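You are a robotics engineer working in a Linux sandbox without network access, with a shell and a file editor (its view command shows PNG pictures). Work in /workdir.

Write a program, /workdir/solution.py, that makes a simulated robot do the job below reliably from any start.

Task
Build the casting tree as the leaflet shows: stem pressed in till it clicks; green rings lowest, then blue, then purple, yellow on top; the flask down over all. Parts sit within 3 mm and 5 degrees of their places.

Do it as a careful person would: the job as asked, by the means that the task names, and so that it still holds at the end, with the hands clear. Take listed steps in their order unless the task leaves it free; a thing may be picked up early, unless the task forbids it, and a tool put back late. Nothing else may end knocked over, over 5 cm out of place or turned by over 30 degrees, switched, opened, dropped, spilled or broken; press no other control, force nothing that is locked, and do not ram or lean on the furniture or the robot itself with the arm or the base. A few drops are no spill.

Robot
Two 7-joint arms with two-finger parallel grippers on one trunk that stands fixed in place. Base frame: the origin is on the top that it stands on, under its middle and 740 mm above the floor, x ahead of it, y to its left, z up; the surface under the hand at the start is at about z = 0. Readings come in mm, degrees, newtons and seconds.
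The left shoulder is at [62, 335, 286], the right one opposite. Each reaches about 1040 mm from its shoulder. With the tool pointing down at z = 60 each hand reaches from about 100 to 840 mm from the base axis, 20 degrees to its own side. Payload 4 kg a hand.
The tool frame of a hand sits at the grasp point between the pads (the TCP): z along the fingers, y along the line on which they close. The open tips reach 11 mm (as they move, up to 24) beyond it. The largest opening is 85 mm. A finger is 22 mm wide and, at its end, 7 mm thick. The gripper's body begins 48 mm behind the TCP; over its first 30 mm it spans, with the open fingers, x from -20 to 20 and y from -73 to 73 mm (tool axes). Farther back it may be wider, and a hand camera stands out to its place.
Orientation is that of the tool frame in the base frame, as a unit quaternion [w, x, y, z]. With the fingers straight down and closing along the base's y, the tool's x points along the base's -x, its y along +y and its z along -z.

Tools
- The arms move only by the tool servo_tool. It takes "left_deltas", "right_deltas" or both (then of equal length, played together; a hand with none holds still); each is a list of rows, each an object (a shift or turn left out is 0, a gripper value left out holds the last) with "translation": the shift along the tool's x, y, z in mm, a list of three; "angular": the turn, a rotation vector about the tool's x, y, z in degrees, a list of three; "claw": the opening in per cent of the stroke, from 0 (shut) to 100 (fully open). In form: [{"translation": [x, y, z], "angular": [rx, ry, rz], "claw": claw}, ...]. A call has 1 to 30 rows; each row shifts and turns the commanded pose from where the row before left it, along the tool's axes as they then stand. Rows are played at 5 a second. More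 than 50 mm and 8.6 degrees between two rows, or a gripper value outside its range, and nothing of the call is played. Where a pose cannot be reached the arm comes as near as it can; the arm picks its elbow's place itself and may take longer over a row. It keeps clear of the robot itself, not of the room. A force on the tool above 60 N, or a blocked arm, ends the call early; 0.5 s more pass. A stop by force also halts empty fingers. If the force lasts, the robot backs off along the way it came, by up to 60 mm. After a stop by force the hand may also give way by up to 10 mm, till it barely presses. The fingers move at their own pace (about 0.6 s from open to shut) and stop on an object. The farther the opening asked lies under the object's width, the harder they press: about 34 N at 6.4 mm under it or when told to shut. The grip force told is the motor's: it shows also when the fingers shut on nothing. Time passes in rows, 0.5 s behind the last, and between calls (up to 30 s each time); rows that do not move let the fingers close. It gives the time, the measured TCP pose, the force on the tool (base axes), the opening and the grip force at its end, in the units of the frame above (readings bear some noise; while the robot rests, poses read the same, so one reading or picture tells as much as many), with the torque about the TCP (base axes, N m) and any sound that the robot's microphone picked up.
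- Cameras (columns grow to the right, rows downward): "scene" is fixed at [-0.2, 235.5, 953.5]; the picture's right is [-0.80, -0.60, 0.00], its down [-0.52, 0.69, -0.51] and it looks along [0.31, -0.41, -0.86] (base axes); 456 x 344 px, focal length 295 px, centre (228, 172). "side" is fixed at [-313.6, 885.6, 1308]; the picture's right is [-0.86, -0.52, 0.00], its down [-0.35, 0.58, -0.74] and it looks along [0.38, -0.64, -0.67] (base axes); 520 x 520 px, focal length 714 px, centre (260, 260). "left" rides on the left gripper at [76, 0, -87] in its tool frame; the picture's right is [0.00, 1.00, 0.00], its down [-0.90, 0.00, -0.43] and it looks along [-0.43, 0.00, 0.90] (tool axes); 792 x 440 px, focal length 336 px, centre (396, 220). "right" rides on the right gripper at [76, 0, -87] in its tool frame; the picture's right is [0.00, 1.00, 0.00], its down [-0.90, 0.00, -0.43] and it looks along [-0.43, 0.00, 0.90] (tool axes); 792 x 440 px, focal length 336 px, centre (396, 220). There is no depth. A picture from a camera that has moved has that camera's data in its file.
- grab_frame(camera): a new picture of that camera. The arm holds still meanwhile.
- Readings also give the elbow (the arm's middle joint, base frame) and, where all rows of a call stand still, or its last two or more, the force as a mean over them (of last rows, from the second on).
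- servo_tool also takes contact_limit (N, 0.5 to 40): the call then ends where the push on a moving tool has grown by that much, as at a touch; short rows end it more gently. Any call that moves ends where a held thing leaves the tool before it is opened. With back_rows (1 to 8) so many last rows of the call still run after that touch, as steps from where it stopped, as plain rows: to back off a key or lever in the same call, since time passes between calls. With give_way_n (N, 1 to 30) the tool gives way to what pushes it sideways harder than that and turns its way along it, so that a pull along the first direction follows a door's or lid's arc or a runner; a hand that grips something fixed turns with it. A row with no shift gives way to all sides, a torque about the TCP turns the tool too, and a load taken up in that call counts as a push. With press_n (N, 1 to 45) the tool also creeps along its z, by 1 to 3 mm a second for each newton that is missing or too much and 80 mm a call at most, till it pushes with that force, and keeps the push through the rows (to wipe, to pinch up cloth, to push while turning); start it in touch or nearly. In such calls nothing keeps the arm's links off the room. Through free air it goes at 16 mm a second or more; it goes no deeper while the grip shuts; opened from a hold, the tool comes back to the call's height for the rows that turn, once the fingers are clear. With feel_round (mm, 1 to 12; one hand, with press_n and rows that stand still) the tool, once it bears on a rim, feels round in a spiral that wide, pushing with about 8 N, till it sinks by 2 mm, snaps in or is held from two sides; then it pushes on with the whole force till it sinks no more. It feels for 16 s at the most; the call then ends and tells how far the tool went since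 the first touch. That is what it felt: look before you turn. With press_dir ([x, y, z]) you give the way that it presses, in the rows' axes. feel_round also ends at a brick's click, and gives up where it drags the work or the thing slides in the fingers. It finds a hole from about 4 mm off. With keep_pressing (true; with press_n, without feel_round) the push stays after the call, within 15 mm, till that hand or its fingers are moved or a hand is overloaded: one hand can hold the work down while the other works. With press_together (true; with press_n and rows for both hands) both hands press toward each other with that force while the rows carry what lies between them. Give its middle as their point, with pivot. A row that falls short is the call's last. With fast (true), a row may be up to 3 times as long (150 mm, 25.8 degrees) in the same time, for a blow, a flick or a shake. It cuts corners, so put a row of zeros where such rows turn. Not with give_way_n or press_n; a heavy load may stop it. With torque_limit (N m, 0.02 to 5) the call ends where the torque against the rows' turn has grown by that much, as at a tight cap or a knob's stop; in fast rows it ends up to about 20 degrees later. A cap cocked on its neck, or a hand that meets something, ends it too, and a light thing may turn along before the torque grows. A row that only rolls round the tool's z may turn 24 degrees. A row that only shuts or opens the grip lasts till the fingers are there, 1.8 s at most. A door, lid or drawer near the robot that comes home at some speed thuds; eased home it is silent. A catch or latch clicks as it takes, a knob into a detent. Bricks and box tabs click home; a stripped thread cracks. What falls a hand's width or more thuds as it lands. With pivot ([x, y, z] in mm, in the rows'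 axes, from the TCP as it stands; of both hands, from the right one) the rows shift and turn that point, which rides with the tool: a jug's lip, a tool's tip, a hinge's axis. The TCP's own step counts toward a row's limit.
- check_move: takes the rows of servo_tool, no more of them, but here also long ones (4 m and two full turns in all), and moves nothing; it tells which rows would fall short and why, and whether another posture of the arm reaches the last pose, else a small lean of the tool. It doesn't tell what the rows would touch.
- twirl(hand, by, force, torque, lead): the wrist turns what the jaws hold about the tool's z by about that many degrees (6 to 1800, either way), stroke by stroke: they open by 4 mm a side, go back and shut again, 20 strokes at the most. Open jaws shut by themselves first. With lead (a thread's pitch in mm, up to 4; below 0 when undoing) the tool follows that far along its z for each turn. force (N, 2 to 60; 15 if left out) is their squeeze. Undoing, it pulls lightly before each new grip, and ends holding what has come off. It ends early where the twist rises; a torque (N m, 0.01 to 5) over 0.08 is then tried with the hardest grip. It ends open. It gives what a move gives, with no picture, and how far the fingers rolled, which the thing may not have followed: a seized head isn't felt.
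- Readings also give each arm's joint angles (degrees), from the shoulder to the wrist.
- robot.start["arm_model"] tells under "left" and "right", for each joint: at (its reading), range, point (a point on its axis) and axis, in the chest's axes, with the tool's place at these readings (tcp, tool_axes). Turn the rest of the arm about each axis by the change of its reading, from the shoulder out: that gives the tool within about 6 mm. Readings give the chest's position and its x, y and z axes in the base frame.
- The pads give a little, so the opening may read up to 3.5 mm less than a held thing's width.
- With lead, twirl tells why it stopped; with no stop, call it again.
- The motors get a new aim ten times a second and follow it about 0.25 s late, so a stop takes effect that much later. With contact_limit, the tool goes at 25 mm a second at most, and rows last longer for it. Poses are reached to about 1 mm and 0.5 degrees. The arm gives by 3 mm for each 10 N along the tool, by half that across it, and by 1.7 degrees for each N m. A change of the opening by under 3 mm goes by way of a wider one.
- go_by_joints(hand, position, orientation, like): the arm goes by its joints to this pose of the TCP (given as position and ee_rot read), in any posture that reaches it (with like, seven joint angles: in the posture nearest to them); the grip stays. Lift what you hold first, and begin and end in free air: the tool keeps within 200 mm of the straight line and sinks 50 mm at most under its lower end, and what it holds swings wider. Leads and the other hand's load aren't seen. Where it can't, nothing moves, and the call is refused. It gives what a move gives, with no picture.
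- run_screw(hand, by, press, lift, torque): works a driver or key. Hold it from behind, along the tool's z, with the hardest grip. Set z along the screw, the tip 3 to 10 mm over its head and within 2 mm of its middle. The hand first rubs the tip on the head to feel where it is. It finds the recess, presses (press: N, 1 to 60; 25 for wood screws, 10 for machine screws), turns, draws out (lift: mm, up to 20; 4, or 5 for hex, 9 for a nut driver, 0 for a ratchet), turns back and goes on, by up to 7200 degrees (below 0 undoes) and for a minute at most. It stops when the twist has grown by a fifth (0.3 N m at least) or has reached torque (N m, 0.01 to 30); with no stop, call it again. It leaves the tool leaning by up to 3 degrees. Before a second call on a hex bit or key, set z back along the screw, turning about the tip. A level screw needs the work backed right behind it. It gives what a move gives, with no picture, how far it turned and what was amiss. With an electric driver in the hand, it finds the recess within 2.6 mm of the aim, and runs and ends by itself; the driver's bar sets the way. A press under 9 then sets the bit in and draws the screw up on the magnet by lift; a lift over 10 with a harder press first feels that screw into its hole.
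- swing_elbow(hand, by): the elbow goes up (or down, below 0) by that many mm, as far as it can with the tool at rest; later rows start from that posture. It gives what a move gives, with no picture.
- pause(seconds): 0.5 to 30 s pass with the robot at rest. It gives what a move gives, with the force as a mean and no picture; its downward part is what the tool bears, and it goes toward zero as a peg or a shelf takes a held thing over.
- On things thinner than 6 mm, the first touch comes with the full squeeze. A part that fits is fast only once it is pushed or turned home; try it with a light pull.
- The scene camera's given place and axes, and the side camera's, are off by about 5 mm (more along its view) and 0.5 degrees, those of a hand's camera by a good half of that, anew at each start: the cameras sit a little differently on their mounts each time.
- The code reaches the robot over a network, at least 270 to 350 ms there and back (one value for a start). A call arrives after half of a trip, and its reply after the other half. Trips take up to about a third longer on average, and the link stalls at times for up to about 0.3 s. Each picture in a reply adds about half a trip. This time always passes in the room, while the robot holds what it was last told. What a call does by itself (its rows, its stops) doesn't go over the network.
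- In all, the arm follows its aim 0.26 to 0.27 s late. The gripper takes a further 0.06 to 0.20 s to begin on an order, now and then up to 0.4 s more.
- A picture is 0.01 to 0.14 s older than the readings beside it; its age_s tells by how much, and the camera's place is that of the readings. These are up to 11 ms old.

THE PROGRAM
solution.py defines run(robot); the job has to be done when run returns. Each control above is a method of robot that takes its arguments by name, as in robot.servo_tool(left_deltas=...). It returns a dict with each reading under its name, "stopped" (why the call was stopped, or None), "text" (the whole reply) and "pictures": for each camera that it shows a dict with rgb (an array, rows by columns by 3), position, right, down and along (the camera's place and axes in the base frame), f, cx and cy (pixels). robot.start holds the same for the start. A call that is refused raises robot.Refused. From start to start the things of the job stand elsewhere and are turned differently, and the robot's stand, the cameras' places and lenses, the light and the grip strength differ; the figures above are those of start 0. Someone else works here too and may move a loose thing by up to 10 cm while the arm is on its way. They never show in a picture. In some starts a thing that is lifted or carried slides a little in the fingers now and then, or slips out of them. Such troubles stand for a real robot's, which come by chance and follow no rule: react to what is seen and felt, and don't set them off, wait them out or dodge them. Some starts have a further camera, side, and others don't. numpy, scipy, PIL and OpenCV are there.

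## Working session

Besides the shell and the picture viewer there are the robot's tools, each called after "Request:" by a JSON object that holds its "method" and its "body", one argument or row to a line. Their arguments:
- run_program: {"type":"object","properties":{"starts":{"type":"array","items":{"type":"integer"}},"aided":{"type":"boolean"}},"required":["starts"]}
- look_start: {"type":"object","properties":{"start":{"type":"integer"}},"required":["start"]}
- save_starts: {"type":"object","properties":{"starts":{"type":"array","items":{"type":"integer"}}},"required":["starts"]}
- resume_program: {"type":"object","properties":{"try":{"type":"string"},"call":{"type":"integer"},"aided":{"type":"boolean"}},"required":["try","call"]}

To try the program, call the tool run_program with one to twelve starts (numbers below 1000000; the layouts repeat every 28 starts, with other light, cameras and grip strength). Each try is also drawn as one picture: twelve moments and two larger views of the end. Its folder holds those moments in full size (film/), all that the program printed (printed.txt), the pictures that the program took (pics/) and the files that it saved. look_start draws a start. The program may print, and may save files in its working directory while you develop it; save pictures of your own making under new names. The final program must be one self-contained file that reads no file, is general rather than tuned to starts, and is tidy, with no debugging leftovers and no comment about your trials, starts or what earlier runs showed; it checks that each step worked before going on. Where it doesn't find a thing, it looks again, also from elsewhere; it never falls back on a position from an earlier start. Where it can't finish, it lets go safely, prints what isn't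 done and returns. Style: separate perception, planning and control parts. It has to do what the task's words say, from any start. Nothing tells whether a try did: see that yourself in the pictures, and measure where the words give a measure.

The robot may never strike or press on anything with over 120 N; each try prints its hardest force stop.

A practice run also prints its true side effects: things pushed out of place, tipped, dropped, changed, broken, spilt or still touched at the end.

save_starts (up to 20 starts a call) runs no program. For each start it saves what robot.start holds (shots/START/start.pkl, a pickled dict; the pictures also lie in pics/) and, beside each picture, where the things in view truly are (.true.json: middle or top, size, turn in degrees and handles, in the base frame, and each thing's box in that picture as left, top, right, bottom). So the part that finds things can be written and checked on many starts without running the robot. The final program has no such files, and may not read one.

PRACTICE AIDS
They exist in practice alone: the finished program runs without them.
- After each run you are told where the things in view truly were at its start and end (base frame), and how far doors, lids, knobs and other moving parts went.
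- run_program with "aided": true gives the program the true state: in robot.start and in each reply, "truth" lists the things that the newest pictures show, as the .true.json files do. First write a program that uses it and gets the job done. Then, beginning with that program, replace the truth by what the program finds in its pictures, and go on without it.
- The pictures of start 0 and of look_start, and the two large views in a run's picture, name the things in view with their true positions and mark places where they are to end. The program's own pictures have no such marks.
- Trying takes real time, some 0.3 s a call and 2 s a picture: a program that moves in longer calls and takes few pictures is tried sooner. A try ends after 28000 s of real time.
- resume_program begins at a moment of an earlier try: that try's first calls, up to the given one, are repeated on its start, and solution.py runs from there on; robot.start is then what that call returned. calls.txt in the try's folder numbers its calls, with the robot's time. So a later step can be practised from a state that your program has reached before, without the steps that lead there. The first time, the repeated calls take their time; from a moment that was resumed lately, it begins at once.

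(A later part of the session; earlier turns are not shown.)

```bash
cd /workdir; cat src/4b_plan.py src/4a_kin.py
```

```text
def tool_centres(poses, balls):
    return np.array([pose(balls[:, :3]) for pose in poses])


def load_balls(kind, hold):
    """Balls on a held thing, in the tool frame."""
    skin = SHAPES[kind].skin
    size = SHAPES[kind].radius / 6
    points = skin[np.unique(np.round(skin / size), axis=0, return_index=True)[1]]
    return np.c_[hold(points), np.full(len(points), size / 3)]


class Scene:
    """The obstacles, apart from one thing that is being handled."""

    def __init__(self, bench, handled=None):
        self.heights = bench.heights
        ground, lowest = bench_grid(CELL), ndimage.minimum_filter(bench.heights, 3)
        clouds = [ground[(lowest < z) & (z < self.heights)] + UP * z for z in np.arange(3, CEILING, 6)]
        clouds.append((ground + UP * self.heights[..., None])[self.heights > 0])
        points = np.concatenate(clouds + [thing.skin for thing in bench.things
                                          if thing is not handled and thing.place != "held"])
        self.floor, self.spot = 0.0, np.zeros(3)
        if handled is not None and handled.lying and handled.place == "loose":
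            self.floor, self.spot = handled.skin[:, 2].min(), handled.pose.p
            points = points[(np.linalg.norm(points - self.spot, axis=1) > 45) | (points[:, 2] > self.floor + 5)]
        self.points = cKDTree(points)

    def clearance(self, poses, balls, most=16.0):
        """The least room around the balls at each tool pose. Fingertips may come close to what they pick from."""
        centres, radii = tool_centres(poses, balls), balls[:, 3]
        room = np.empty(centres.shape[:2])
        for group in (radii < 8, (radii >= 8) & (radii < 20), radii >= 20):
            reach = most + radii[group].max(initial=0)
            room[:, group] = self.points.query(centres[:, group], distance_upper_bound=reach)[0] - radii[group]
        cells = np.round((centres[..., :2] - BENCH[0]) / CELL).astype(int).clip(0, np.array(self.heights.shape) - 1)
        room[centres[..., 2] < self.heights[cells[..., 0], cells[..., 1]] - 3] = -9
        floor = np.where(np.linalg.norm(centres - self.spot, axis=-1) < 45, self.floor, 0)
        room = np.minimum(room, (centres[..., 2] - radii - floor) * np.where(radii < 4, 6, 1) + (radii < 4) * 6)
        return room.min(1).clip(None, most)

    def room_along(self, ways, balls):
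        """The least clearance on each of several equally long lists of poses."""
        room = np.full(len(ways), 16.0)
        for stage in zip(*ways):
            open_ = np.flatnonzero(room > LEAST_ROOM)
            if len(open_):
                room[open_] = np.minimum(room[open_], self.clearance([stage[i] for i in open_], balls))
        return room

    def lets_pass(self, corners, balls):
        """Whether a way has ample room, or near its ends as much as they have themselves."""
        ends = [corners[0], corners[-1]]
        poses = [row for a, b in zip(corners, corners[1:]) for row in straight(a, b, 12)] or ends
        free = np.array([min(np.linalg.norm((pose.p - end.p)[:2]) + 3 * pose.apart(end)[1] for end in ends)
                         for pose in poses])
        least = min(self.clearance(ends, balls).min(), 2.0) - 1
        return np.all(self.clearance(poses, balls, 25) >= np.minimum(least + 0.4 * free, 22))


LEAST_ROOM = 0.8
HANGING = turn(unit([1, 1, 0]) * 180)
WIDTHS = {"stem": 9.5, "green": 22.8, "blue": 22.7, "purple": 22.2, "yellow": 23.6, "flask": 3.7}
BAND_WIDTHS = {"green": 8.0, "blue": 6.8, "purple": 4.5, "yellow": 9.0}
STANDOFFS = {"stem": 34.0, "green": 30.0, "blue": 30.0, "purple": 30.0, "yellow": 30.0, "flask": 172.0}
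HOVER = 45.0
REACH_AHEAD = 600.0
SIGHT_LINE = np.c_[np.linspace(CAMERA_MOUNT.p, [8, 0, 20], 30), np.full(30, 3.0)]

Grip = namedtuple("Grip", "pose hold width cost")
Plan = namedtuple("Plan", "arm grip target cost")


def opening(width):
    """How far apart the fingers stand when they come to a grip of this width, or leave it."""
    return 31.0 if width > 15 else 24.0 if width > 7 else 20.0


def alike(kind, pose):
    """The poses in which a thing looks and fits the same."""
    return [pose @ spun(yaw) for yaw in range(0, 360, {"stem": 90, "flask": 15}.get(kind, 180))]


def backed(tool, distance):
    return tool.shifted(-distance * tool.axis)


def aloft(tool):
    """The pose over this one from which the hand comes down."""
    return tool.shifted(UP * max(30, FLASK_HEIGHT + 55 - tool.p[2]))


def grips(thing):
    """Ways to hold a thing: one of its alike poses, that pose in the tool frame, the width held, and a cost."""
    if thing.lying:
        return lying_grips(thing)
    if thing.kind == "flask":
        holds = [(Pose([0, side * (FLASK_RADIUS - 1), -depth], HANGING), cost)
                 for side in (1, -1) for depth, cost in ((4, 0), (-3, 0.5))]
    elif thing.kind == "stem":
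        holds = [(Pose([0, 0, 17.5], turn(NORTH * lean) @ HANGING @ turn(UP * yaw)), abs(lean) / 15)
                 for lean in (0, 15, -12, 30, 45) for yaw in (0, 22.5, 45, 67.5)]
    else:
        holds = [(Pose([x, 0, z], turn(NORTH * lean) @ HANGING), ((lean - 22) / 22) ** 2 + abs(x) / 8 + (z - 17) / 5)
                 for lean in (2, 12, 22, 32, 42, 55, 70) for x, z in ((0, 17), (0, 19), (4, 18.5), (-4, 18.5))]
    width = WIDTHS[thing.kind]
    return [Grip(pose, hold, width, cost) for pose in alike(thing.kind, thing.pose) for hold, cost in holds]


def pinches(thing):
    """Where the pads can close on a lying thing: a point, their line, the width held, and a cost.

    A ring is best held across its band. Held by the band's faces or by the peg, it can only be laid down anew.
    """
    pose, width = thing.pose, WIDTHS[thing.kind]
    level = turn(UP * heading(pose.axis)) @ NORTH
    if thing.kind not in RINGS:
        return [(pose.p, level, width, 0)]
    hole = pose.R[:, 1]
    found = [(pose.p, pose.R @ turn(NORTH * twist) @ EAST, width, abs(twist) / 12) for twist in (0, 16, -16, 32, -32)]
    found += [(pose.p + rise * (UP - hole * hole[2]), hole, BAND_WIDTHS[thing.kind], 3 + rise / 5) for rise in (0, 10)]
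    found += [(pose(-UP * 24), turn(UP * yaw) @ level, PEG_WIDTH, 5) for yaw in (0, 45, 90, 135)
              if yaw == 0 or pose.axis[2] < -0.95]
    return [(point, line * np.copysign(1, line @ level), *rest) for point, line, *rest in found if abs(line[2]) < 0.6]


def lying_grips(thing):
    """The pads take a lying thing with their lowest corners, which stay just off its support."""
    found, support = [], thing.skin[:, 2].min()
    sides = [(1, lean) for lean in (48, 38, 28, 15, 0, -15, -30)] + [(-1, lean) for lean in (-15, 0, 15, 30)]
    lists = (0, 6, -6) if thing.kind in RINGS else (0,)
    for (point, line, width, cost), (side, lean), list_ in itertools.product(pinches(thing), sides, lists):
        slope = 8 * round(np.degrees(np.arcsin(side * line[2])) / 8)
        R = pointing_down(point, heading(side * line) - 90).R @ turn(-EAST * slope) @ turn(NORTH * lean)
        R = R @ turn(EAST * list_)
        down = -R[2]
        corner = np.array([6 * np.clip(4 * down[0], -1, 1), 0, 18.8])
        beyond = max(0, 5.8 + 21 * abs(down[1]) - (point[2] - support))
        if beyond < 6:
            hold = Pose(corner + unit(down * [1, 0, 1]) * beyond + (thing.pose.p - point) @ R, R.T @ thing.pose.R)
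            found.append(Grip(thing.pose, hold, width, cost + (side < 0) + abs(list_) / 3))
    return found


def way_out(thing):
    """The step that takes a thing clear of where it stands."""
    return UP * 30 if thing.lying or thing.kind not in RINGS else thing.pose.axis * 24


def pick_way(thing, grip):
    tool = grip.pose @ grip.hold.inverse()
    hover = backed(tool, HOVER)
    lifted = tool.shifted(way_out(thing))
    return [tool, backed(tool, 10), backed(tool, 25), hover, tool.toward(lifted, 0.5), lifted, aloft(hover)]


def place_way(kind, hold, target):
    tool = target @ hold.inverse()
    before = tool.shifted(approach(kind, target))
    return [tool, backed(tool, 10), backed(tool, 25), backed(tool, HOVER), tool.toward(before, 0.5), before,
            aloft(before)]


def approach(kind, target):
    """The step from a target out to where the way in begins."""
    return (target.axis if target.axis[2] > 0.55 else UP) * STANDOFFS[kind]


def way_costs(scene, ways, widths, arms):
    """For each arm and way, what speaks against it: little room, slack or sight, a leaning tool, earlier failures."""
    costs = np.full((len(arms), len(ways)), np.inf)
    leans = np.array([angle_between(way[0].axis, -UP) for way in ways])
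    room = np.zeros(len(ways))
    for width in set(widths):
        group, shut = np.flatnonzero((leans < 96) & np.equal(widths, width)), hand_balls(width)
        balls = np.r_[hand_balls(opening(width)), shut[shut[:, 3] < 4]]
        room[group] = scene.room_along([ways[i] for i in group], balls)
    chosen, room = np.flatnonzero(room > LEAST_ROOM), room[room > LEAST_ROOM]
    for row, arm in zip(costs, arms if len(chosen) else []):
        joints, slack = arm.chain.solve([ways[i][0] for i in chosen])
        for stage in (3, -1):
            others, more = arm.chain.solve([ways[i][stage] for i in chosen], joints, 14)
            slack = np.minimum(slack, np.where(np.abs(others - joints).max(1) < 120, more, -1))
        aside = np.array([max(0, -arm.side * ways[i][0].p[1] - 100) for i in chosen])
        failed = np.array([sum(much_the_same(ways[i][3], pose) for pose in arm.failures) for i in chosen])
        blind = scene.clearance([ways[i][5] for i in chosen], SIGHT_LINE) < 0
        cost = 7 / room + 10 / slack.clip(1) + (leans[chosen] / 45) ** 2 + aside / 150 + 4 * failed + 5 * blind
        row[chosen] = np.where(slack > 3, cost, np.inf)
    return costs


def much_the_same(a, b):
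    return np.linalg.norm((a.p - b.p)[:2]) < 40 and a.apart(b)[1] < 14


def plan_transfer(bench, thing, targets, arms, options=None):
    """The best plan for moving a thing to any of the targets, if there is one."""
    return min(filter(None, plan_each(bench, thing, targets, arms, options)), key=lambda plan: plan.cost, default=None)


def plan_next(bench, things, targets, arms):
    """Shares out the targets among the things, and returns the easiest of these moves as (thing, plan)."""
    plans = [plan_each(bench, thing, targets, arms) for thing in things]
    costs = np.array([[min(plan.cost, 29) if plan else 30 for plan in row] for row in plans])
    i, j = min(zip(*linear_sum_assignment(costs)), key=lambda pair: costs[pair])
    return (things[i], plans[i][j]) if plans[i][j] else None


def plan_putting_by(bench, things, arms):
    """The easiest move of one of the things to a resting place, as (thing, plan), if there is one."""
    choices = [(thing, plan_transfer(bench, thing, resting_places(bench, thing, arms), arms)) for thing in things]
    return min((choice for choice in choices if choice[1]), key=lambda choice: choice[1].cost, default=None)


def plan_each(bench, thing, targets, arms, options=None):
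    """For each target (pose, cost), the best arm and grip (of the options, if given) for moving a thing there."""
    if not targets:
        return []
    scene, options = Scene(bench, thing), options or grips(thing)
    if thing.place == "held":
        first = np.zeros((len(arms), len(options)))
    else:
        first = way_costs(scene, [pick_way(thing, grip) for grip in options], [grip.width for grip in options], arms)
        first += [grip.cost for grip in options]
        first += [[0.0 if arm.busy else 0.5] for arm in arms]
    keys = [np.r_[grip.hold.p, grip.hold.R.ravel()].round(2).tobytes() for grip in options]
    ranked = [i for i in np.argsort(first.min(0)) if np.isfinite(first[:, i].min())]
    best = list({keys[i]: options[i] for i in ranked}.items())[:max(12, 150 // len(targets))]
    if not best:
        return [None] * len(targets)
    plans = []
    for target, cost in targets:
        ends = [(key, grip, pose) for key, grip in best for pose in alike(thing.kind, target)]
        widths = np.array([grip.width for _, grip, _ in ends])
        second = way_costs(scene, [place_way(thing.kind, grip.hold, pose) for _, grip, pose in ends], widths, arms)
        second[:, (widths != WIDTHS[thing.kind]) & (target.p[2] > BASE_LIP)] = np.inf
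        same = np.array(keys, object)[:, None] == np.array([key for key, _, _ in ends], object)
        total = np.where(same, first[:, :, None] + second[:, None] + cost, np.inf)
        a, g, e = np.unravel_index(total.argmin(), total.shape)
        plans.append(Plan(arms[a], options[g], ends[e][2], total[a, g, e]) if np.isfinite(total.min()) else None)
    return plans


def plan_routes(scene, chain, joints, start, goal, balls, step):
    """Yields lists of rows that lead from start up, and across by way of the joints, to above the goal.

    Loose things may have been moved, so all but short ways pass higher than the tallest of them stands.
    """
    final, slack = chain.solve([goal])
    hanging = max(pose.p[2] - (pose(balls[:, :3])[:, 2] - balls[:, 3]).min() for pose in (start, goal))
    lowest = hanging + (FLASK_HEIGHT + 15 if scene else CEILING + 20)
    distance, angle = start.apart(goal)
    heights = ([0] if scene and distance + 3 * angle < 70 else []) + [lowest + 40 * k for k in (0, 1, 2, 3, 4, -1)]
    for height in heights if slack[0] > 0 else ():
        (first, joints_a), (last, joints_b) = rise(chain, start, joints, height), rise(chain, goal, final[0], height)
        ahead = max(REACH_AHEAD, foremost(first, balls), foremost(last, balls))
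        dense = [pose.shifted(-EAST * max(0, foremost(pose, balls) - ahead))
                 for pose in chain.poses(np.linspace(joints_a, joints_b, 150))]
        corners = [start, first]
        for pose, after in zip(dense[1:], dense[2:]):
            distance, angle = corners[-1].apart(after)
            if distance > step or angle > 7.5:
                corners.append(pose)
        corners.append(last)
        if scene is None or scene.lets_pass(corners + [goal], balls):
            yield [row for a, b in zip(corners, corners[1:]) for row in straight(a, b, step + 2)]


def rise(chain, pose, joints, height):
    """The pose lifted as near to the height as the arm gets, and the posture there."""
    poses = [pose.shifted(UP * lift) for lift in np.linspace(max(0, height - pose.p[2]), 0, 8)]
    postures, slack = chain.solve(poses, joints, 25)
    best = np.argmax(np.r_[slack[:-1] > 2, True])
    return poses[best], postures[best]


def foremost(pose, balls):
    return (pose(balls[:, :3])[:, 0] + balls[:, 3]).max()


def homes(bench, kind):
    """The targets, still empty, where things of this kind belong."""
    base, stem = bench.one("base").pose, bench.one("stem")
    tree = stem.pose if stem and stem.place == "built" else base @ Pose(UP * STEM_SEAT)
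    if kind in RINGS:
        poses = [tree @ mouth @ Pose(UP * (PEG_TIP - SOCKET_DEPTH)) for mouth in socket_mouths(kind)]
    elif kind == "flask":
        poses = [Pose(np.r_[tree(SHAPES["stem"].middle)[:2], BASE_FLOOR + FLASK_HEIGHT])]
    else:
        poses = [tree]
    if kind == "yellow":
        poses = [min((poses[0] @ spun(yaw) for yaw in (0, 90)), key=lambda pose: abs(pose.R[:, 0] @ base.R[:, 1]))]
    taken = [thing.pose.p for thing in bench.things
             if thing.place in ("built", "askew") and (thing.kind == kind or {thing.kind, kind} <= set(RINGS))]
    return [(pose, 0.0) for pose in poses if all(np.linalg.norm(pose.p - other) > 12 for other in taken)]


def resting_places(bench, thing, arms):
    """Targets for putting a thing by, to take it with a new grip.

    A ring is best stood in the tree's top socket; on the bench it is let go aslant, so that it sinks down flat.
    """
    spots = free_spots(bench, thing)
    if thing.kind not in RINGS:
        return [(Pose(spot + UP * (FLASK_HEIGHT if thing.kind == "flask" else -STEM_FOOT)), rank / 2)
                for rank, spot in enumerate(spots)]
    (tilt, height), others = LYING[thing.kind], bench.without(thing)
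    tops = homes(others, "yellow")
    if thing.kind != "yellow":
        tops = [(top @ spun(yaw), 0.0) for top, _ in tops for yaw in (0, 45, 90, 135)]
    targets = [] if thing.kind == "yellow" else list(tops)
    for spot, yaw in itertools.product(spots[:2], range(0, 360, 90)):
        there = Thing(thing.kind, spun(yaw, spot + UP * height) @ Pose(R=turn(EAST * tilt)))
        plain = [grip for grip in lying_grips(there) if grip.cost == 0]
        onward = plan_transfer(others, there, tops, arms, plain)
        for raised, rolled in itertools.product((0, 20, 40, -40), (0, 55, -55)):
            R = there.pose.R @ turn(-EAST * raised) @ turn(UP * rolled)
            pose = Pose(spot + UP * ((11 if rolled else 3) - (SHAPES[thing.kind].skin @ R[2]).min()), R)
            targets.append((pose, abs(raised) / 15 + abs(rolled) / 20 + (onward.cost + 10 if onward else 50)))
    return targets


# ======================================================================================
# Planning
# ======================================================================================

def straight(start, goal, step=45.0):
    """The poses after start on the straight way to goal, one for each row."""
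    distance, angle = start.apart(goal)
    count = int(np.ceil(max(distance / step, angle / 8.0) - 1e-6))
    return [start.toward(goal, k / count) for k in range(1, count + 1)]


class Chain:
    """Kinematics of one arm, for many postures at once. Posts are the robot's parts that it must keep off."""

    def __init__(self, model, chest):
        self.zero, self.limits = np.array(model["at"]), np.array(model["range"])
        self.points, self.axes = np.array(model["point"]) + chest, unit(model["axis"])
        self.tool = Pose(np.add(model["tcp"], chest), squared_up(np.transpose(model["tool_axes"])))
        self.skews = np.array([np.cross(np.eye(3), axis) for axis in self.axes])
        self.posts = [*MAST, self.links(self.zero)[0]]

    def forward(self, joints):
        """Tool positions and axes, and each joint's place and axis."""
        angles = np.radians(np.atleast_2d(joints) - self.zero)[..., None, None]
        R, t = np.tile(np.eye(3), (len(angles), 1, 1)), np.zeros((len(angles), 3))
        places, axes = [], []
        for j, skew in enumerate(self.skews):
            places.append(R @ self.points[j] + t)
            axes.append(R @ self.axes[j])
            R = R @ (np.eye(3) + np.sin(angles[:, j]) * skew + (1 - np.cos(angles[:, j])) * (skew @ skew))
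            t = places[-1] - R @ self.points[j]
        return R @ self.tool.p + t, R @ self.tool.R, np.stack(places, 1), np.stack(axes, 1)

    def poses(self, joints):
        return [Pose(p, R) for p, R in zip(*self.forward(joints)[:2])]

    def links(self, joints, radius=LINK_RADIUS):
        """The column, upper arm, forearm and hand in one posture, each as two ends and a radius."""
        at, _, places, _ = self.forward(joints)
        ends = [places[0, 0] * [1, 1, 0], *places[0, 1::2], at[0]]
        return [(a, b, radius) for a, b in zip(ends, ends[1:])]

    def solve(self, poses, seeds=None, rounds=45):
        """Elbow-up postures for the poses, and the slack of each (below 0: none found)."""
        p, R = np.array([pose.p for pose in poses]), np.array([pose.R for pose in poses])
        if seeds is None:
            reach = p - 300 * R[:, :, 2] - self.points[1]
            seeds = np.tile([0.0, 25, 0, 95, 0, 60, 0], (len(p), 1))
            seeds[:, 0] = np.degrees(np.arctan2(reach[:, 1], reach[:, 0])) * self.axes[0, 2]
        q = np.array(np.broadcast_to(seeds, (len(p), 7)), float)
        for k in range(rounds):
            at, axes_now, places, axes = self.forward(q)
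            error = np.c_[(p - at) / 300, Rotation.from_matrix(R @ axes_now.transpose(0, 2, 1)).as_rotvec()]
            Jt = np.concatenate([np.cross(axes, at[:, None] - places) / 300, axes], 2)
            J = Jt.transpose(0, 2, 1)
            inverse = Jt @ np.linalg.inv(J @ Jt + 1e-3 * np.eye(6))
            step = (inverse @ error[..., None])[..., 0]
            if k < rounds - 5:
                wish = np.cross(axes, places[:, 3:4] - places)[..., 2] / 400 * (np.arange(7) < 3)
                wish += (np.clip(q, self.limits[:, 0] + 25, self.limits[:, 1] - 25) - q) / 40
                step += 0.3 * (wish - (inverse @ (J @ wish[..., None]))[..., 0])
            q += np.degrees(step * np.minimum(1, 0.5 / np.abs(step).max(1, keepdims=True).clip(1e-9)))
            q[:, ::2] = (q[:, ::2] + 180) % 360 - 180
        at, axes_now, _, _ = self.forward(q)
        reached = (np.linalg.norm(p - at, axis=1) < 1) & (np.linalg.norm(R - axes_now, axis=(1, 2)) < 0.02)
        return q, np.where(reached, self.slack(q), -1.0)

    def slack(self, joints):
        """How many degrees each posture stays from the joints' limits and, at 2 mm a degree, from the posts."""
        at, R, places, _ = self.forward(joints)
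        forearm = np.linspace(places[:, 3], places[:, 5], 6, axis=1)
        points = np.concatenate([forearm, at[:, None] + HAND_CORE[:, :3] @ R.transpose(0, 2, 1)], 1)
        radii = np.r_[np.full(6, LINK_RADIUS), HAND_CORE[:, 3]]
        room = np.min([distances(points, a, b) - radii - radius for a, b, radius in self.posts], (0, 2))
        return np.minimum(np.minimum(joints - self.limits[:, 0], self.limits[:, 1] - joints).min(-1), room / 2)
```

```bash
cd /workdir; cat src/5_control.py src/3d_bench.py src/log.py src/t_drop.py
```

```text
# ======================================================================================
# Control
# ======================================================================================

class Trouble(Exception):
    """A step did not go as planned; the job looks again and retries."""


class NoWay(Trouble):
    """A hand cannot get to a pose; nothing has been moved."""


class Slipped(Trouble):
    """The load sits in the hand otherwise than the plan reckoned with."""


class Stuck(Exception):
    """The job cannot be finished."""


class Arm:
    """One arm with its hand and camera. It tracks the commanded pose, which rows are relative to."""

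    def __init__(self, robot, name):
        self.robot, self.name, self.reading = robot, name, robot.start
        self.deltas = f"{name}_deltas"
        self.side = 1 if name == "left" else -1
        self.chain = Chain(robot.start["arm_model"][name], robot.start["chest position"])
        self.parking = pointing_down([330, self.side * 560 - 50, 380], -self.side * 90)
        self.failures = []
        self.camera = Camera()
        self.aim = self.pose
        self.load = self.hold = self.grasp = self.planned_hold = self.width = None
        self.busy = True
        self.heard = ""

    def sense(self, key):
        return np.array(self.reading[f"{self.name}_{key}"], float)

    @property
    def pose(self):
        w, x, y, z = self.sense("ee_rot")
        return Pose(self.sense("position"), Rotation.from_quat([x, y, z, w]).as_matrix())

    @property
    def joints(self):
        return self.sense("joint angles")

    @property
    def gap(self):
        return float(self.sense("finger_gap"))

    @property
    def force(self):
        """The push on the tool; a mean where the last call ended at rest."""
        return self.sense("mean force" if f"{self.name}_mean force" in self.reading else "force")

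    @property
    def holds_load(self):
        return abs(self.gap - self.width) < 0.7 * self.width

    def _take(self, reply):
        self.reading = reply
        self.heard += str(reply.get("heard") or "")

    @contextlib.contextmanager
    def remembering_failure(self, pose):
        """Notes the pose if the work from there fails, so that later plans prefer others."""
        try:
            yield
        except Trouble:
            self.failures.append(pose)
            raise

    def _rows(self, poses):
        steps = [a.offset_to(b) for a, b in zip([self.aim] + poses, poses)]
        return [{"translation": step[:3].round(4).tolist(), "angular": step[3:].round(4).tolist()} for step in steps]

    def reaches(self, route, *onward):
        """Whether the robot itself finds that the arm gets along the route, and on through further poses."""
        poses = route[::-(len(route) // 22 + 1)][::-1]
        for pose in onward:
            poses += straight(poses[-1] if poses else self.aim, pose, 120)[-2:]
        return not poses or "fall short" not in self.robot.check_move(**{self.deltas: self._rows(poses)})["text"]

    def follow(self, poses, gap=None, rest=2, touch=None):
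        """Plays one row per pose. With touch (N) it ends at a contact, and returns whether it did."""
        poses = list(poses)
        poses += [poses[-1] if poses else self.aim] * rest
        limits = {"contact_limit": touch} if touch else {}
        for first in range(0, len(poses), 30):
            track = poses[first:first + 30]
            rows = self._rows(track)
            if gap is not None:
                rows[0]["claw"] = float(np.clip(100 * gap / STROKE, 0, 100))
            self._take(self.robot.servo_tool(**{self.deltas: rows}, **limits))
            stopped = self.reading["stopped"]
            if stopped:
                self.settle()
                if touch and "as was asked" in stopped:
                    return True
                raise Trouble(f"the {self.name} arm was stopped: {stopped}")
            self.aim = track[-1]
        return False

    def move(self, *goals, step=45.0, **options):
        """Goes in straight lines through the goals."""
        poses, last = [], self.aim
        for goal in goals:
            poses += straight(last, goal, step)
            last = goal
        return self.follow(poses, **options)

    def settle(self):
        """Waits until the tool is at rest. The next move starts from where it then truly is."""
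        for _ in range(8):
            before = self.pose
            self._take(self.robot.pause(seconds=0.5))
            distance, angle = before.apart(self.pose)
            if distance < 0.25 and angle < 0.12:
                break
        self.aim = self.pose

    def lift_elbow(self):
        """Brings the arm back to the elbow-up posture that the plans reckon with."""
        postures = np.array([self.joints, self.chain.solve([self.pose], self.joints)[0][0]])
        now, wanted = self.chain.forward(postures)[2][:, 3]
        if np.linalg.norm(wanted - now) > 90 and wanted[2] - now[2] > 8:
            with contextlib.suppress(self.robot.Refused):
                self._take(self.robot.swing_elbow(hand=self.name, by=float(wanted[2] - now[2])))
                self.settle()

    def go_by_joints(self, goal):
        x, y, z, w = Rotation.from_matrix(goal.R).as_quat().tolist()
        self._take(self.robot.go_by_joints(hand=self.name, position=goal.p.tolist(), orientation=[w, x, y, z],
                                           like=self.chain.solve([goal])[0][0].tolist()))
        self.settle()

    def creep(self, goal, lead):
        """Comes to the goal from the side of the step lead, making good on each leg what the last one missed."""
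        for share in (1, 0.5, 0):
            self.move(goal.shifted(lead * share), step=4, rest=1)
            self.settle()

    def open(self, gap):
        self.load = self.hold = self.grasp = None
        self.follow([], gap=gap, rest=1)

    def shut(self):
        self.follow([], gap=0, rest=1)

    def look(self):
        self.settle()
        picture = self.robot.grab_frame(camera=self.name)["pictures"][self.name]
        return self.camera.view(picture, self.pose.p, self.gap)


# ======================================================================================
# Perception: what is known about the bench
# ======================================================================================

class Thing:
    """A part of the job. Its place is "loose", "held", "built" (where it belongs) or "askew" (badly built in)."""

    def __init__(self, kind, pose, place="loose"):
        self.kind, self.pose, self.place = kind, pose, place
        self.home, self.tries = None, 0

    @property
    def skin(self):
        return self.pose(SHAPES[self.kind].skin)

    @property
    def lying(self):
        return self.pose.axis[2] < 0.55

    @property
    def racked(self):
        return self.kind in RINGS and self.pose.axis[2] > 0.95 and abs(self.pose.p[2] - RACKED_HEIGHT) < 4


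class Bench:
    """The things that have been found, and the heights of whatever else stands around."""

    def __init__(self, things=(), heights=None):
        self.things, self.heights = list(things), heights
        self.unconfirmed, self.racks = [], []

    def without(self, thing):
        return Bench([other for other in self.things if other is not thing], self.heights)

    def all(self, kind, place=None):
        return [thing for thing in self.things if thing.kind == kind and place in (None, thing.place)]

    def one(self, kind):
        return next(iter(self.all(kind)), None)

    def missing(self):
        return [kind for kind, count in COUNTS.items() if len(self.all(kind)) < count]

    def times_unconfirmed(self, pose):
        """How often a closer look has failed to show a thing that seemed to be here."""
        return sum(np.linalg.norm(pose.p - place) < 20 for place in self.unconfirmed)

    def in_doubt(self):
        """Whether something is missing, or has only been found where a closer look did not show it."""
        return bool(self.missing()) or any(self.times_unconfirmed(thing.pose) for thing in self.things
                                           if thing.place == "loose")

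    def take_stock(self, views):
        """Finds anew all that is neither built in nor held."""
        before = self.things
        self.things = [thing for thing in before if thing.place in ("built", "held")
                       or thing.place == "askew" and self.times_unconfirmed(thing.pose) < 3]
        for kind in sorted(COUNTS, key=lambda kind: kind != "flask"):
            if kind in self.missing():
                self.find(kind, views, [thing.pose.p for thing in before if thing.kind == kind])
            if kind == "flask" and self.one(kind):
                views = [view.masked(self.one(kind).pose(SHAPES[kind].corners * 1.05)) for view in views]
        self.map_heights(views)

    def find(self, kind, views, last_seen):
        """Adds the likeliest fits: things mostly stay where they were, unless a close look has shown otherwise."""
        def likelihood(found):
            stayed = any(np.linalg.norm(found.pose.p - place) < 6 for place in last_seen)
            return found.quality + 0.1 * stayed - 0.25 * self.times_unconfirmed(found.pose)

        wanted = COUNTS[kind] - len(self.all(kind))
        fits = find_rings(kind, views, wanted) if kind in RINGS else FINDERS[kind](views)
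        fits = sorted((found for found in fits if found.quality > (0.25 if kind in RINGS else 0.4)), key=likelihood)
        self.things += [Thing(kind, found.pose, "built" if kind == "base" else "loose") for found in fits[-wanted:]]

    def map_heights(self, views):
        """Maps what stands around, but for the known things and the racks, whose shapes and heights tell more."""
        self.heights = ndimage.grey_opening(ndimage.grey_closing(carve(views), 3), 2)
        self.lower([[50, 320], [50, -320]], 130, RACK_TOP + 1)
        self.racks += [thing.pose.p for thing in self.things if thing.racked]
        if self.racks:
            self.lower(self.racks, 80, RACK_TOP + 1, RACKED_HEIGHT + 95)
        for thing in self.things:
            skin = thing.skin
            lowest, highest = skin[:, 2].min(), skin[:, 2].max()
            if thing.kind not in RINGS:
                inside = np.linspace(skin.mean(0), skin[::7], 6).reshape(-1, 3)
                self.lower(np.r_[skin, inside], 16, 0, highest + 80 if thing.kind == "stem" else np.inf)
            elif not thing.racked:
                self.lower(skin, 9, min(lowest, RACK_TOP + 1) * (lowest > 5), highest + 80)

    def lower(self, spots, reach, level, tallest=np.inf):
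        """Takes the heights around the spots down to a level, unless they tell of something tall."""
        away = cKDTree(np.asarray(spots)[:, :2]).query(bench_grid(CELL)[..., :2], distance_upper_bound=reach)[0]
        near = (away < reach) & (self.heights < tallest)
        self.heights[near] = self.heights[near].clip(0, level)


def free_spots(bench, thing):
    """Places on the bench with much room around, away from the things that are still to be reached."""
    ground = bench_grid(CELL)
    others = [other for other in bench.things if other is not thing]
    room = np.minimum(ndimage.distance_transform_edt(np.pad(bench.heights == 0, 1))[1:-1, 1:-1] * CELL,
                      cKDTree(np.concatenate([other.skin[::5, :2] for other in others])).query(ground[..., :2])[0])
    needed = [other.pose.p[:2] for other in others if other.place == "loose" or other.kind == "base"]
    score = room.clip(0, 110) + 0.3 * cKDTree(needed).query(ground[..., :2])[0].clip(0, 260)
    way = np.linalg.norm((ground - thing.pose.p)[..., :2], axis=-1)
    handy = np.all(np.abs(ground[..., :2] - [340, -140]) < [200, 345], -1) & ((way > 110) | (thing.place == "held"))
    return peaks(ground, (score - 0.06 * way) * handy * (room > (75 if thing.kind == "flask" else 45)), 12, 0, 4)


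GOOD = 0.45


def locate(thing, views):
    """The fit of a loose thing in close views, if it is still about where it was."""
    slack = np.array([3, 3, 1, 3, 3, 8.0] if thing.pose.axis[2] < 0.98 else [3, 3, 0.5, 1, 1, 8.0])
    slack[5] *= thing.kind != "flask"
    found = fit(thing.kind, thing.pose, views, slack, reaches=(6, 4, 2, 1.5, 1.5))
    flat = abs(thing.pose.R[2, 1]) > 0.97
    if thing.kind in RINGS and thing.place == "loose" and (found.quality < 0.65 or flat):
        resting = ring_at(thing.kind, thing.pose.p, views, 5)
        found = resting if resting.quality > found.quality + (-0.1 if flat else 0.05) else found
    good = found.quality > (0.3 if thing.kind == "flask" else GOOD)
    return found if good and np.linalg.norm(found.pose.p - thing.pose.p) < 9 else None


def has_gone(flask, view, base):
    """Whether the picture shows the flask's place well, and not behind the tree, but not the flask."""
    behind = distances(base.pose(UP * 120), view.pose.p, flask.pose(-UP * 50)) < 75
    if behind or view.pose.inverse()(flask.pose(SHAPES["flask"].corners))[:, 2].min() < 40:
        return False
    shown = len(outline_edges("flask", flask.pose, view, 2)[0])
    return shown > 170 and fit("flask", flask.pose, [view], RESTING * [2, 2, 2, 2, 2, 0]).quality < 0.22


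def locate_held(kind, hold, view):
    """The fit of a held thing, as its pose in the tool frame. It may have slid or swung between the pads."""
    expected, axes = view.tool @ hold, view.tool.R
    if kind == "flask":
        best = Fit(expected, 0.0, None)
        for slide in (0, 7, -7, 14):
            if best.quality < 0.72:
                other = fit(kind, expected.shifted(slide * view.tool.axis), [view], np.array([4, 1, 3, 1.5, 3, 0]),
                            axes, reaches=(14, 8, 4, 2, 1.5, 1.5))
                best = other if other.quality > best.quality + 0.05 else best
    else:
        slack = np.array([1.5, 0.3, 1.5, 3, 5, 3] if kind in RINGS else [1.5, 0.3, 1.5, 1, 3, 5])
        best = fit(kind, expected, [view], slack, axes, reaches=(6, 4, 2, 1.5, 1.5))
        for wider in (2.5, 5):
            if best.quality < 0.65:
                spread = slack * [wider, 1, wider, 2, wider, 2]
                start = search(kind, [expected], [view], spread, axes)
                other = fit(kind, expected, [view], spread, axes, start)
                best = other if other.quality > best.quality + 0.05 else best
    return best._replace(pose=view.tool.inverse() @ best.pose)


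def seated(home):
    """How a ring rests in its socket: those on the side sag outward in the play that they have."""
    outward = 0 if home.axis[2] > 0.95 else np.sign(home.R[2, 1])
    return home @ Pose(-UP * PEG_TIP, turn(EAST * 5 * outward)) @ Pose(UP * (PEG_TIP + 0.3))


def judge_ring(kind, home, views):
    """The fit of a ring that was put into its socket, and whether it sits right."""
    expected = seated(home)
    found = fit(kind, expected, views, np.array([1, 1, 1, 3, 3, 5]), expected.R, reaches=(5, 3, 1.5, 1.5))
    if found.quality < 0.55:
        spread = np.array([3, 3, 4, 6, 6, 25])
        other = fit(kind, search(kind, [expected], views, spread, expected.R), views, spread, expected.R)
        found = other if other.quality > found.quality + 0.1 else found
    offset = min((expected.offset_to(found.pose @ spun(yaw)) for yaw in (0, 180)), key=lambda o: abs(o[5]))
    return found, abs(offset[2]) < 2.2 and np.linalg.norm(offset[:2]) < 4.5 and abs(offset[5]) < 3.2




# ---- development logging (not part of the final program)
import pickle, time, traceback
np.set_printoptions(suppress=True, precision=2, linewidth=200)
_F = open("log.txt", "w"); _B = []; _N = [0]; _T0 = time.time()
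def _log(*a):
    t = max(x.reading["time"] for x in _B[0].arms) if _B else 0
    print(f"[{t:6.1f} {time.time() - _T0:5.0f}]", *a, file=_F, flush=True)
def _ps(p): return f"{p.p.round(1)} ax{p.axis.round(3)} yaw{heading(p.R[:, 0]):.1f}"
def _wrap(owner, name, after=None, before=None):
    d = globals() if owner is None else None
    raw = d[name] if d else owner.__dict__[name]; static = isinstance(raw, staticmethod); f = raw.__func__ if static else raw
    def g(*a, **k):
        if before: before(*a, **k)
        r = f(*a, **k)
        if after: after(r, *a, **k)
        return r
    if d: d[name] = g
    else: setattr(owner, name, staticmethod(g) if static else g)
_wrap(Builder, "__init__", lambda r, b, robot: _B.append(b))
_ids = {}
def _saved(v, cam, *a):
    _N[0] += 1; v.n = _N[0]
    pickle.dump(dict(rgb=v.rgb, f=v.focal, p=v.tool.p, R=v.tool.R, gap=v.gap, name=[x.name for x in _B[0].arms if x.camera is cam][0],
                     mount=(cam.mount.p, cam.mount.R), wood=cam.wood, truth=_ids.get('truth'),
                     things=[(t.kind, t.pose.p, t.pose.R, t.place) for t in _B[0].bench.things],
                     hold=[(x.load.kind, x.hold.p, x.hold.R) for x in _B[0].arms if x.load]), open(f"v{v.n:03d}.pkl", "wb"))
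_wrap(Camera, "view", _saved)
_NAMES = {'signet ring pattern': 'green', 'plain band pattern': 'blue', 'claw ring pattern': 'purple', 'crest ring pattern': 'yellow', 'wax stem': 'stem', 'casting flask': 'flask'}
def _true(kind, pose):
    up = {'stem': 51.5, 'flask': 76, 'blue': 9.9}.get(kind, 8.7); c = pose(-UP * up)
    T = [t for t in _ids.get('truth') or [] if _NAMES.get(t['name']) == kind]
    if not T: return ''
    t = min(T, key=lambda t: np.linalg.norm(t['centre'] - c))
    return f"TRUE d{(c - t['centre']).round(1)} yaw{t['yaw']:.0f} tilt{t['tilt']} (mine {angle_between(pose.axis, UP):.1f})"
def _stock(r, b, views):
    _log("STOCK missing", b.missing(), [(t.kind, t.pose.p.round().tolist()) for t in b.things if t.place == 'loose' or t.kind == 'base'])
    pickle.dump(([(t.kind, t.pose.p, t.pose.R, t.place) for t in b.things], b.heights), open(f"bench{_N[0]:03d}.pkl", "wb"))
_wrap(Bench, "take_stock", _stock)
_wrap(None, "calibrate", lambda r, v: _log("CAL", CAMERA_MOUNT.offset_to(v[0].camera.mount), v[0].camera.wood))
_wrap(Builder, "choose", lambda r, b, k: _log("CHOOSE", r[0].kind, r[0].pose.p.round(), r[1].arm.name, f"cost {r[1].cost:.1f}", "hold", _ps(r[1].grip.hold), "to", r[1].target.p.round(), r[2]))
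_wrap(None, "locate", lambda r, t, v: _log(" locate", v[0].n, t.kind, r and (f"q{r.quality:.2f}", (r.pose.p - t.pose.p).round(1).tolist(), round(r.pose.apart(t.pose)[1], 1), _true(t.kind, r.pose))))
_wrap(None, "locate_held", lambda r, k, h, v: _log(" held", v.n, f"q{r.quality:.2f} gap{v.gap}", "d", (r.pose.p - h.p).round(1), turn_vector(r.pose.R @ h.R.T).round(1), _true(k, v.tool @ r.pose)))
_wrap(None, "judge_ring", lambda r, k, h, v: _log(" judge", v[0].n, k, f"q{r[0].quality:.2f}", r[1], seated(h).offset_to(r[0].pose).round(1), _true(k, r[0].pose)))
_wrap(Builder, "line_up", lambda r, b, arm, t, *a: _log(" lineup", (r.p - t.p).round(2)))
_wrap(Builder, "push_in", lambda r, arm, t, *a: _log(" push left", round(r, 1), "off", t.offset_to(arm.pose @ arm.hold).round(1), "F", (arm.force @ t.R).round(1), ))
_wrap(Builder, "measure_tree", lambda r, b, arm, s: _log(" tree", _ps(s.pose), _true('stem', s.pose)))
_wrap(Builder, "travel", lambda r, b, arm, g, gap, high, *o: high or _log("  at", arm.name, g.p.round(), "q", arm.joints.round().astype(int), "elbow", arm.sense("elbow").round().astype(int)))
_wrap(Arm, "creep", lambda r, arm, g, lead: _log("  creep", g.offset_to(arm.pose).round(1)))
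_wrap(None, "has_gone", lambda r, f, v, b: r and _log(" GONE", v.n))
_wrap(Arm, "shut", lambda r, arm: _log(" shut", arm.gap, arm.force.round(1)))
_wrap(Arm, "_take", lambda r, arm, reply: (reply["stopped"] or reply.get("heard")) and _log("   reply", "touch" if "as was asked" in str(reply["stopped"]) else str(reply["stopped"])[:200], reply.get("heard"), arm.pose.p, arm.force))
_wrap(Trouble, "__init__", before=lambda e, m: _log("TROUBLE", m)) if "__init__" in Trouble.__dict__ else setattr(Trouble, "__init__", lambda e, m: (Exception.__init__(e, m), _log("TROUBLE", m))[0])
def _cap(b):
    if max(x.reading["time"] for x in b.arms) > _LIMIT: raise Stuck("dev time cap")
_LIMIT = 3000
_wrap(Builder, "step", before=_cap)
_wrap(Arm, "lift_elbow", before=lambda a: setattr(a, "_e", (a.sense("elbow"), a.reading["time"], a.pose)), after=lambda r, a: a.reading["time"] > a._e[1] and _log("  elbow", a._e[0].round(), a.sense("elbow").round(), f"{a.reading['time'] - a._e[1]:.1f}s", np.round(a._e[2].apart(a.pose), 1)))
_wrap(Arm, "reaches", lambda r, a, rows, g, *o: r or _log("  UNREACHED", a.name, a.aim.p.round(), g.p.round(), _ids["chk"][:230]))
_wrap(Arm, "go_by_joints", lambda r, a, g: _log("  BY JOINTS"))
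_wrap(Builder, "check_flask", lambda r, b, a, f: _log(" flask ok", _true("flask", f.pose)))
_run = run
class _Spy:
    def __init__(s, r): s.r = r
    def __getattr__(s, k): return getattr(s.r, k)
    def check_move(s, **k):
        r = s.r.check_move(**k); _ids["chk"] = r["text"]; return r
    def grab_frame(s, **k):
        r = s.r.grab_frame(**k); _ids['truth'] = r.get('truth'); return r
def run(robot):
    pickle.dump({k: v for k, v in robot.start.items() if k != 'pictures'}, open("start.pkl", "wb"))
    try: _run(_Spy(robot))
    except Exception: _log(traceback.format_exc()); print(traceback.format_exc()[-600:])
    _log("END")

_LIMIT = 7000; MOST_TROUBLES = 40; MOST_STEPS = 100
_follow = Arm.follow; _plan = {}; _said = []
def _f(arm, poses, **k):
    poses = list(poses); b = _B[0]
    if not _plan:
        rng = np.random.default_rng(int(abs(arm.robot.start['left_position'][0]) * 100) + _SEED)
        _plan.update({(kind, i): rng.random() ** 1.5 for kind in ORDER for i in range(COUNTS[kind]) if rng.random() < _SHARE.get(kind, _SHARE['ring'])}); _plan[0] = 0
    key = arm.load and (arm.load.kind, len(b.bench.all(arm.load.kind, 'built')))
    if key and key in _plan and k.get('rest') == 3:
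        n = int(_plan.pop(key) * (len(poses) + 1)); _follow(arm, poses[:n], rest=1)
        arm.robot.servo_tool(**{arm.deltas: [{'claw': min(100, (arm.gap + 14) / .85)}, {}, {}, {}]}); arm._take(arm.robot.servo_tool(**{arm.deltas: [{'claw': 0}]})); arm.settle()
        _log("DROPPED", key, n, len(poses), arm.pose.p.round()); _said.clear(); raise Trouble("test drop")
    return _follow(arm, poses, **k)
Arm.follow = _f
def print(*a, _p=print, **k):
    if 'file' in k: return _p(*a, **k)
    _said.append(a[0])
    if a[0].startswith("Trying"):
        if _said[-3:] == [a[0]] * 3 or len(_said) > 7: raise Stuck("repeats: " + a[0])
    else: _p(*a)
```

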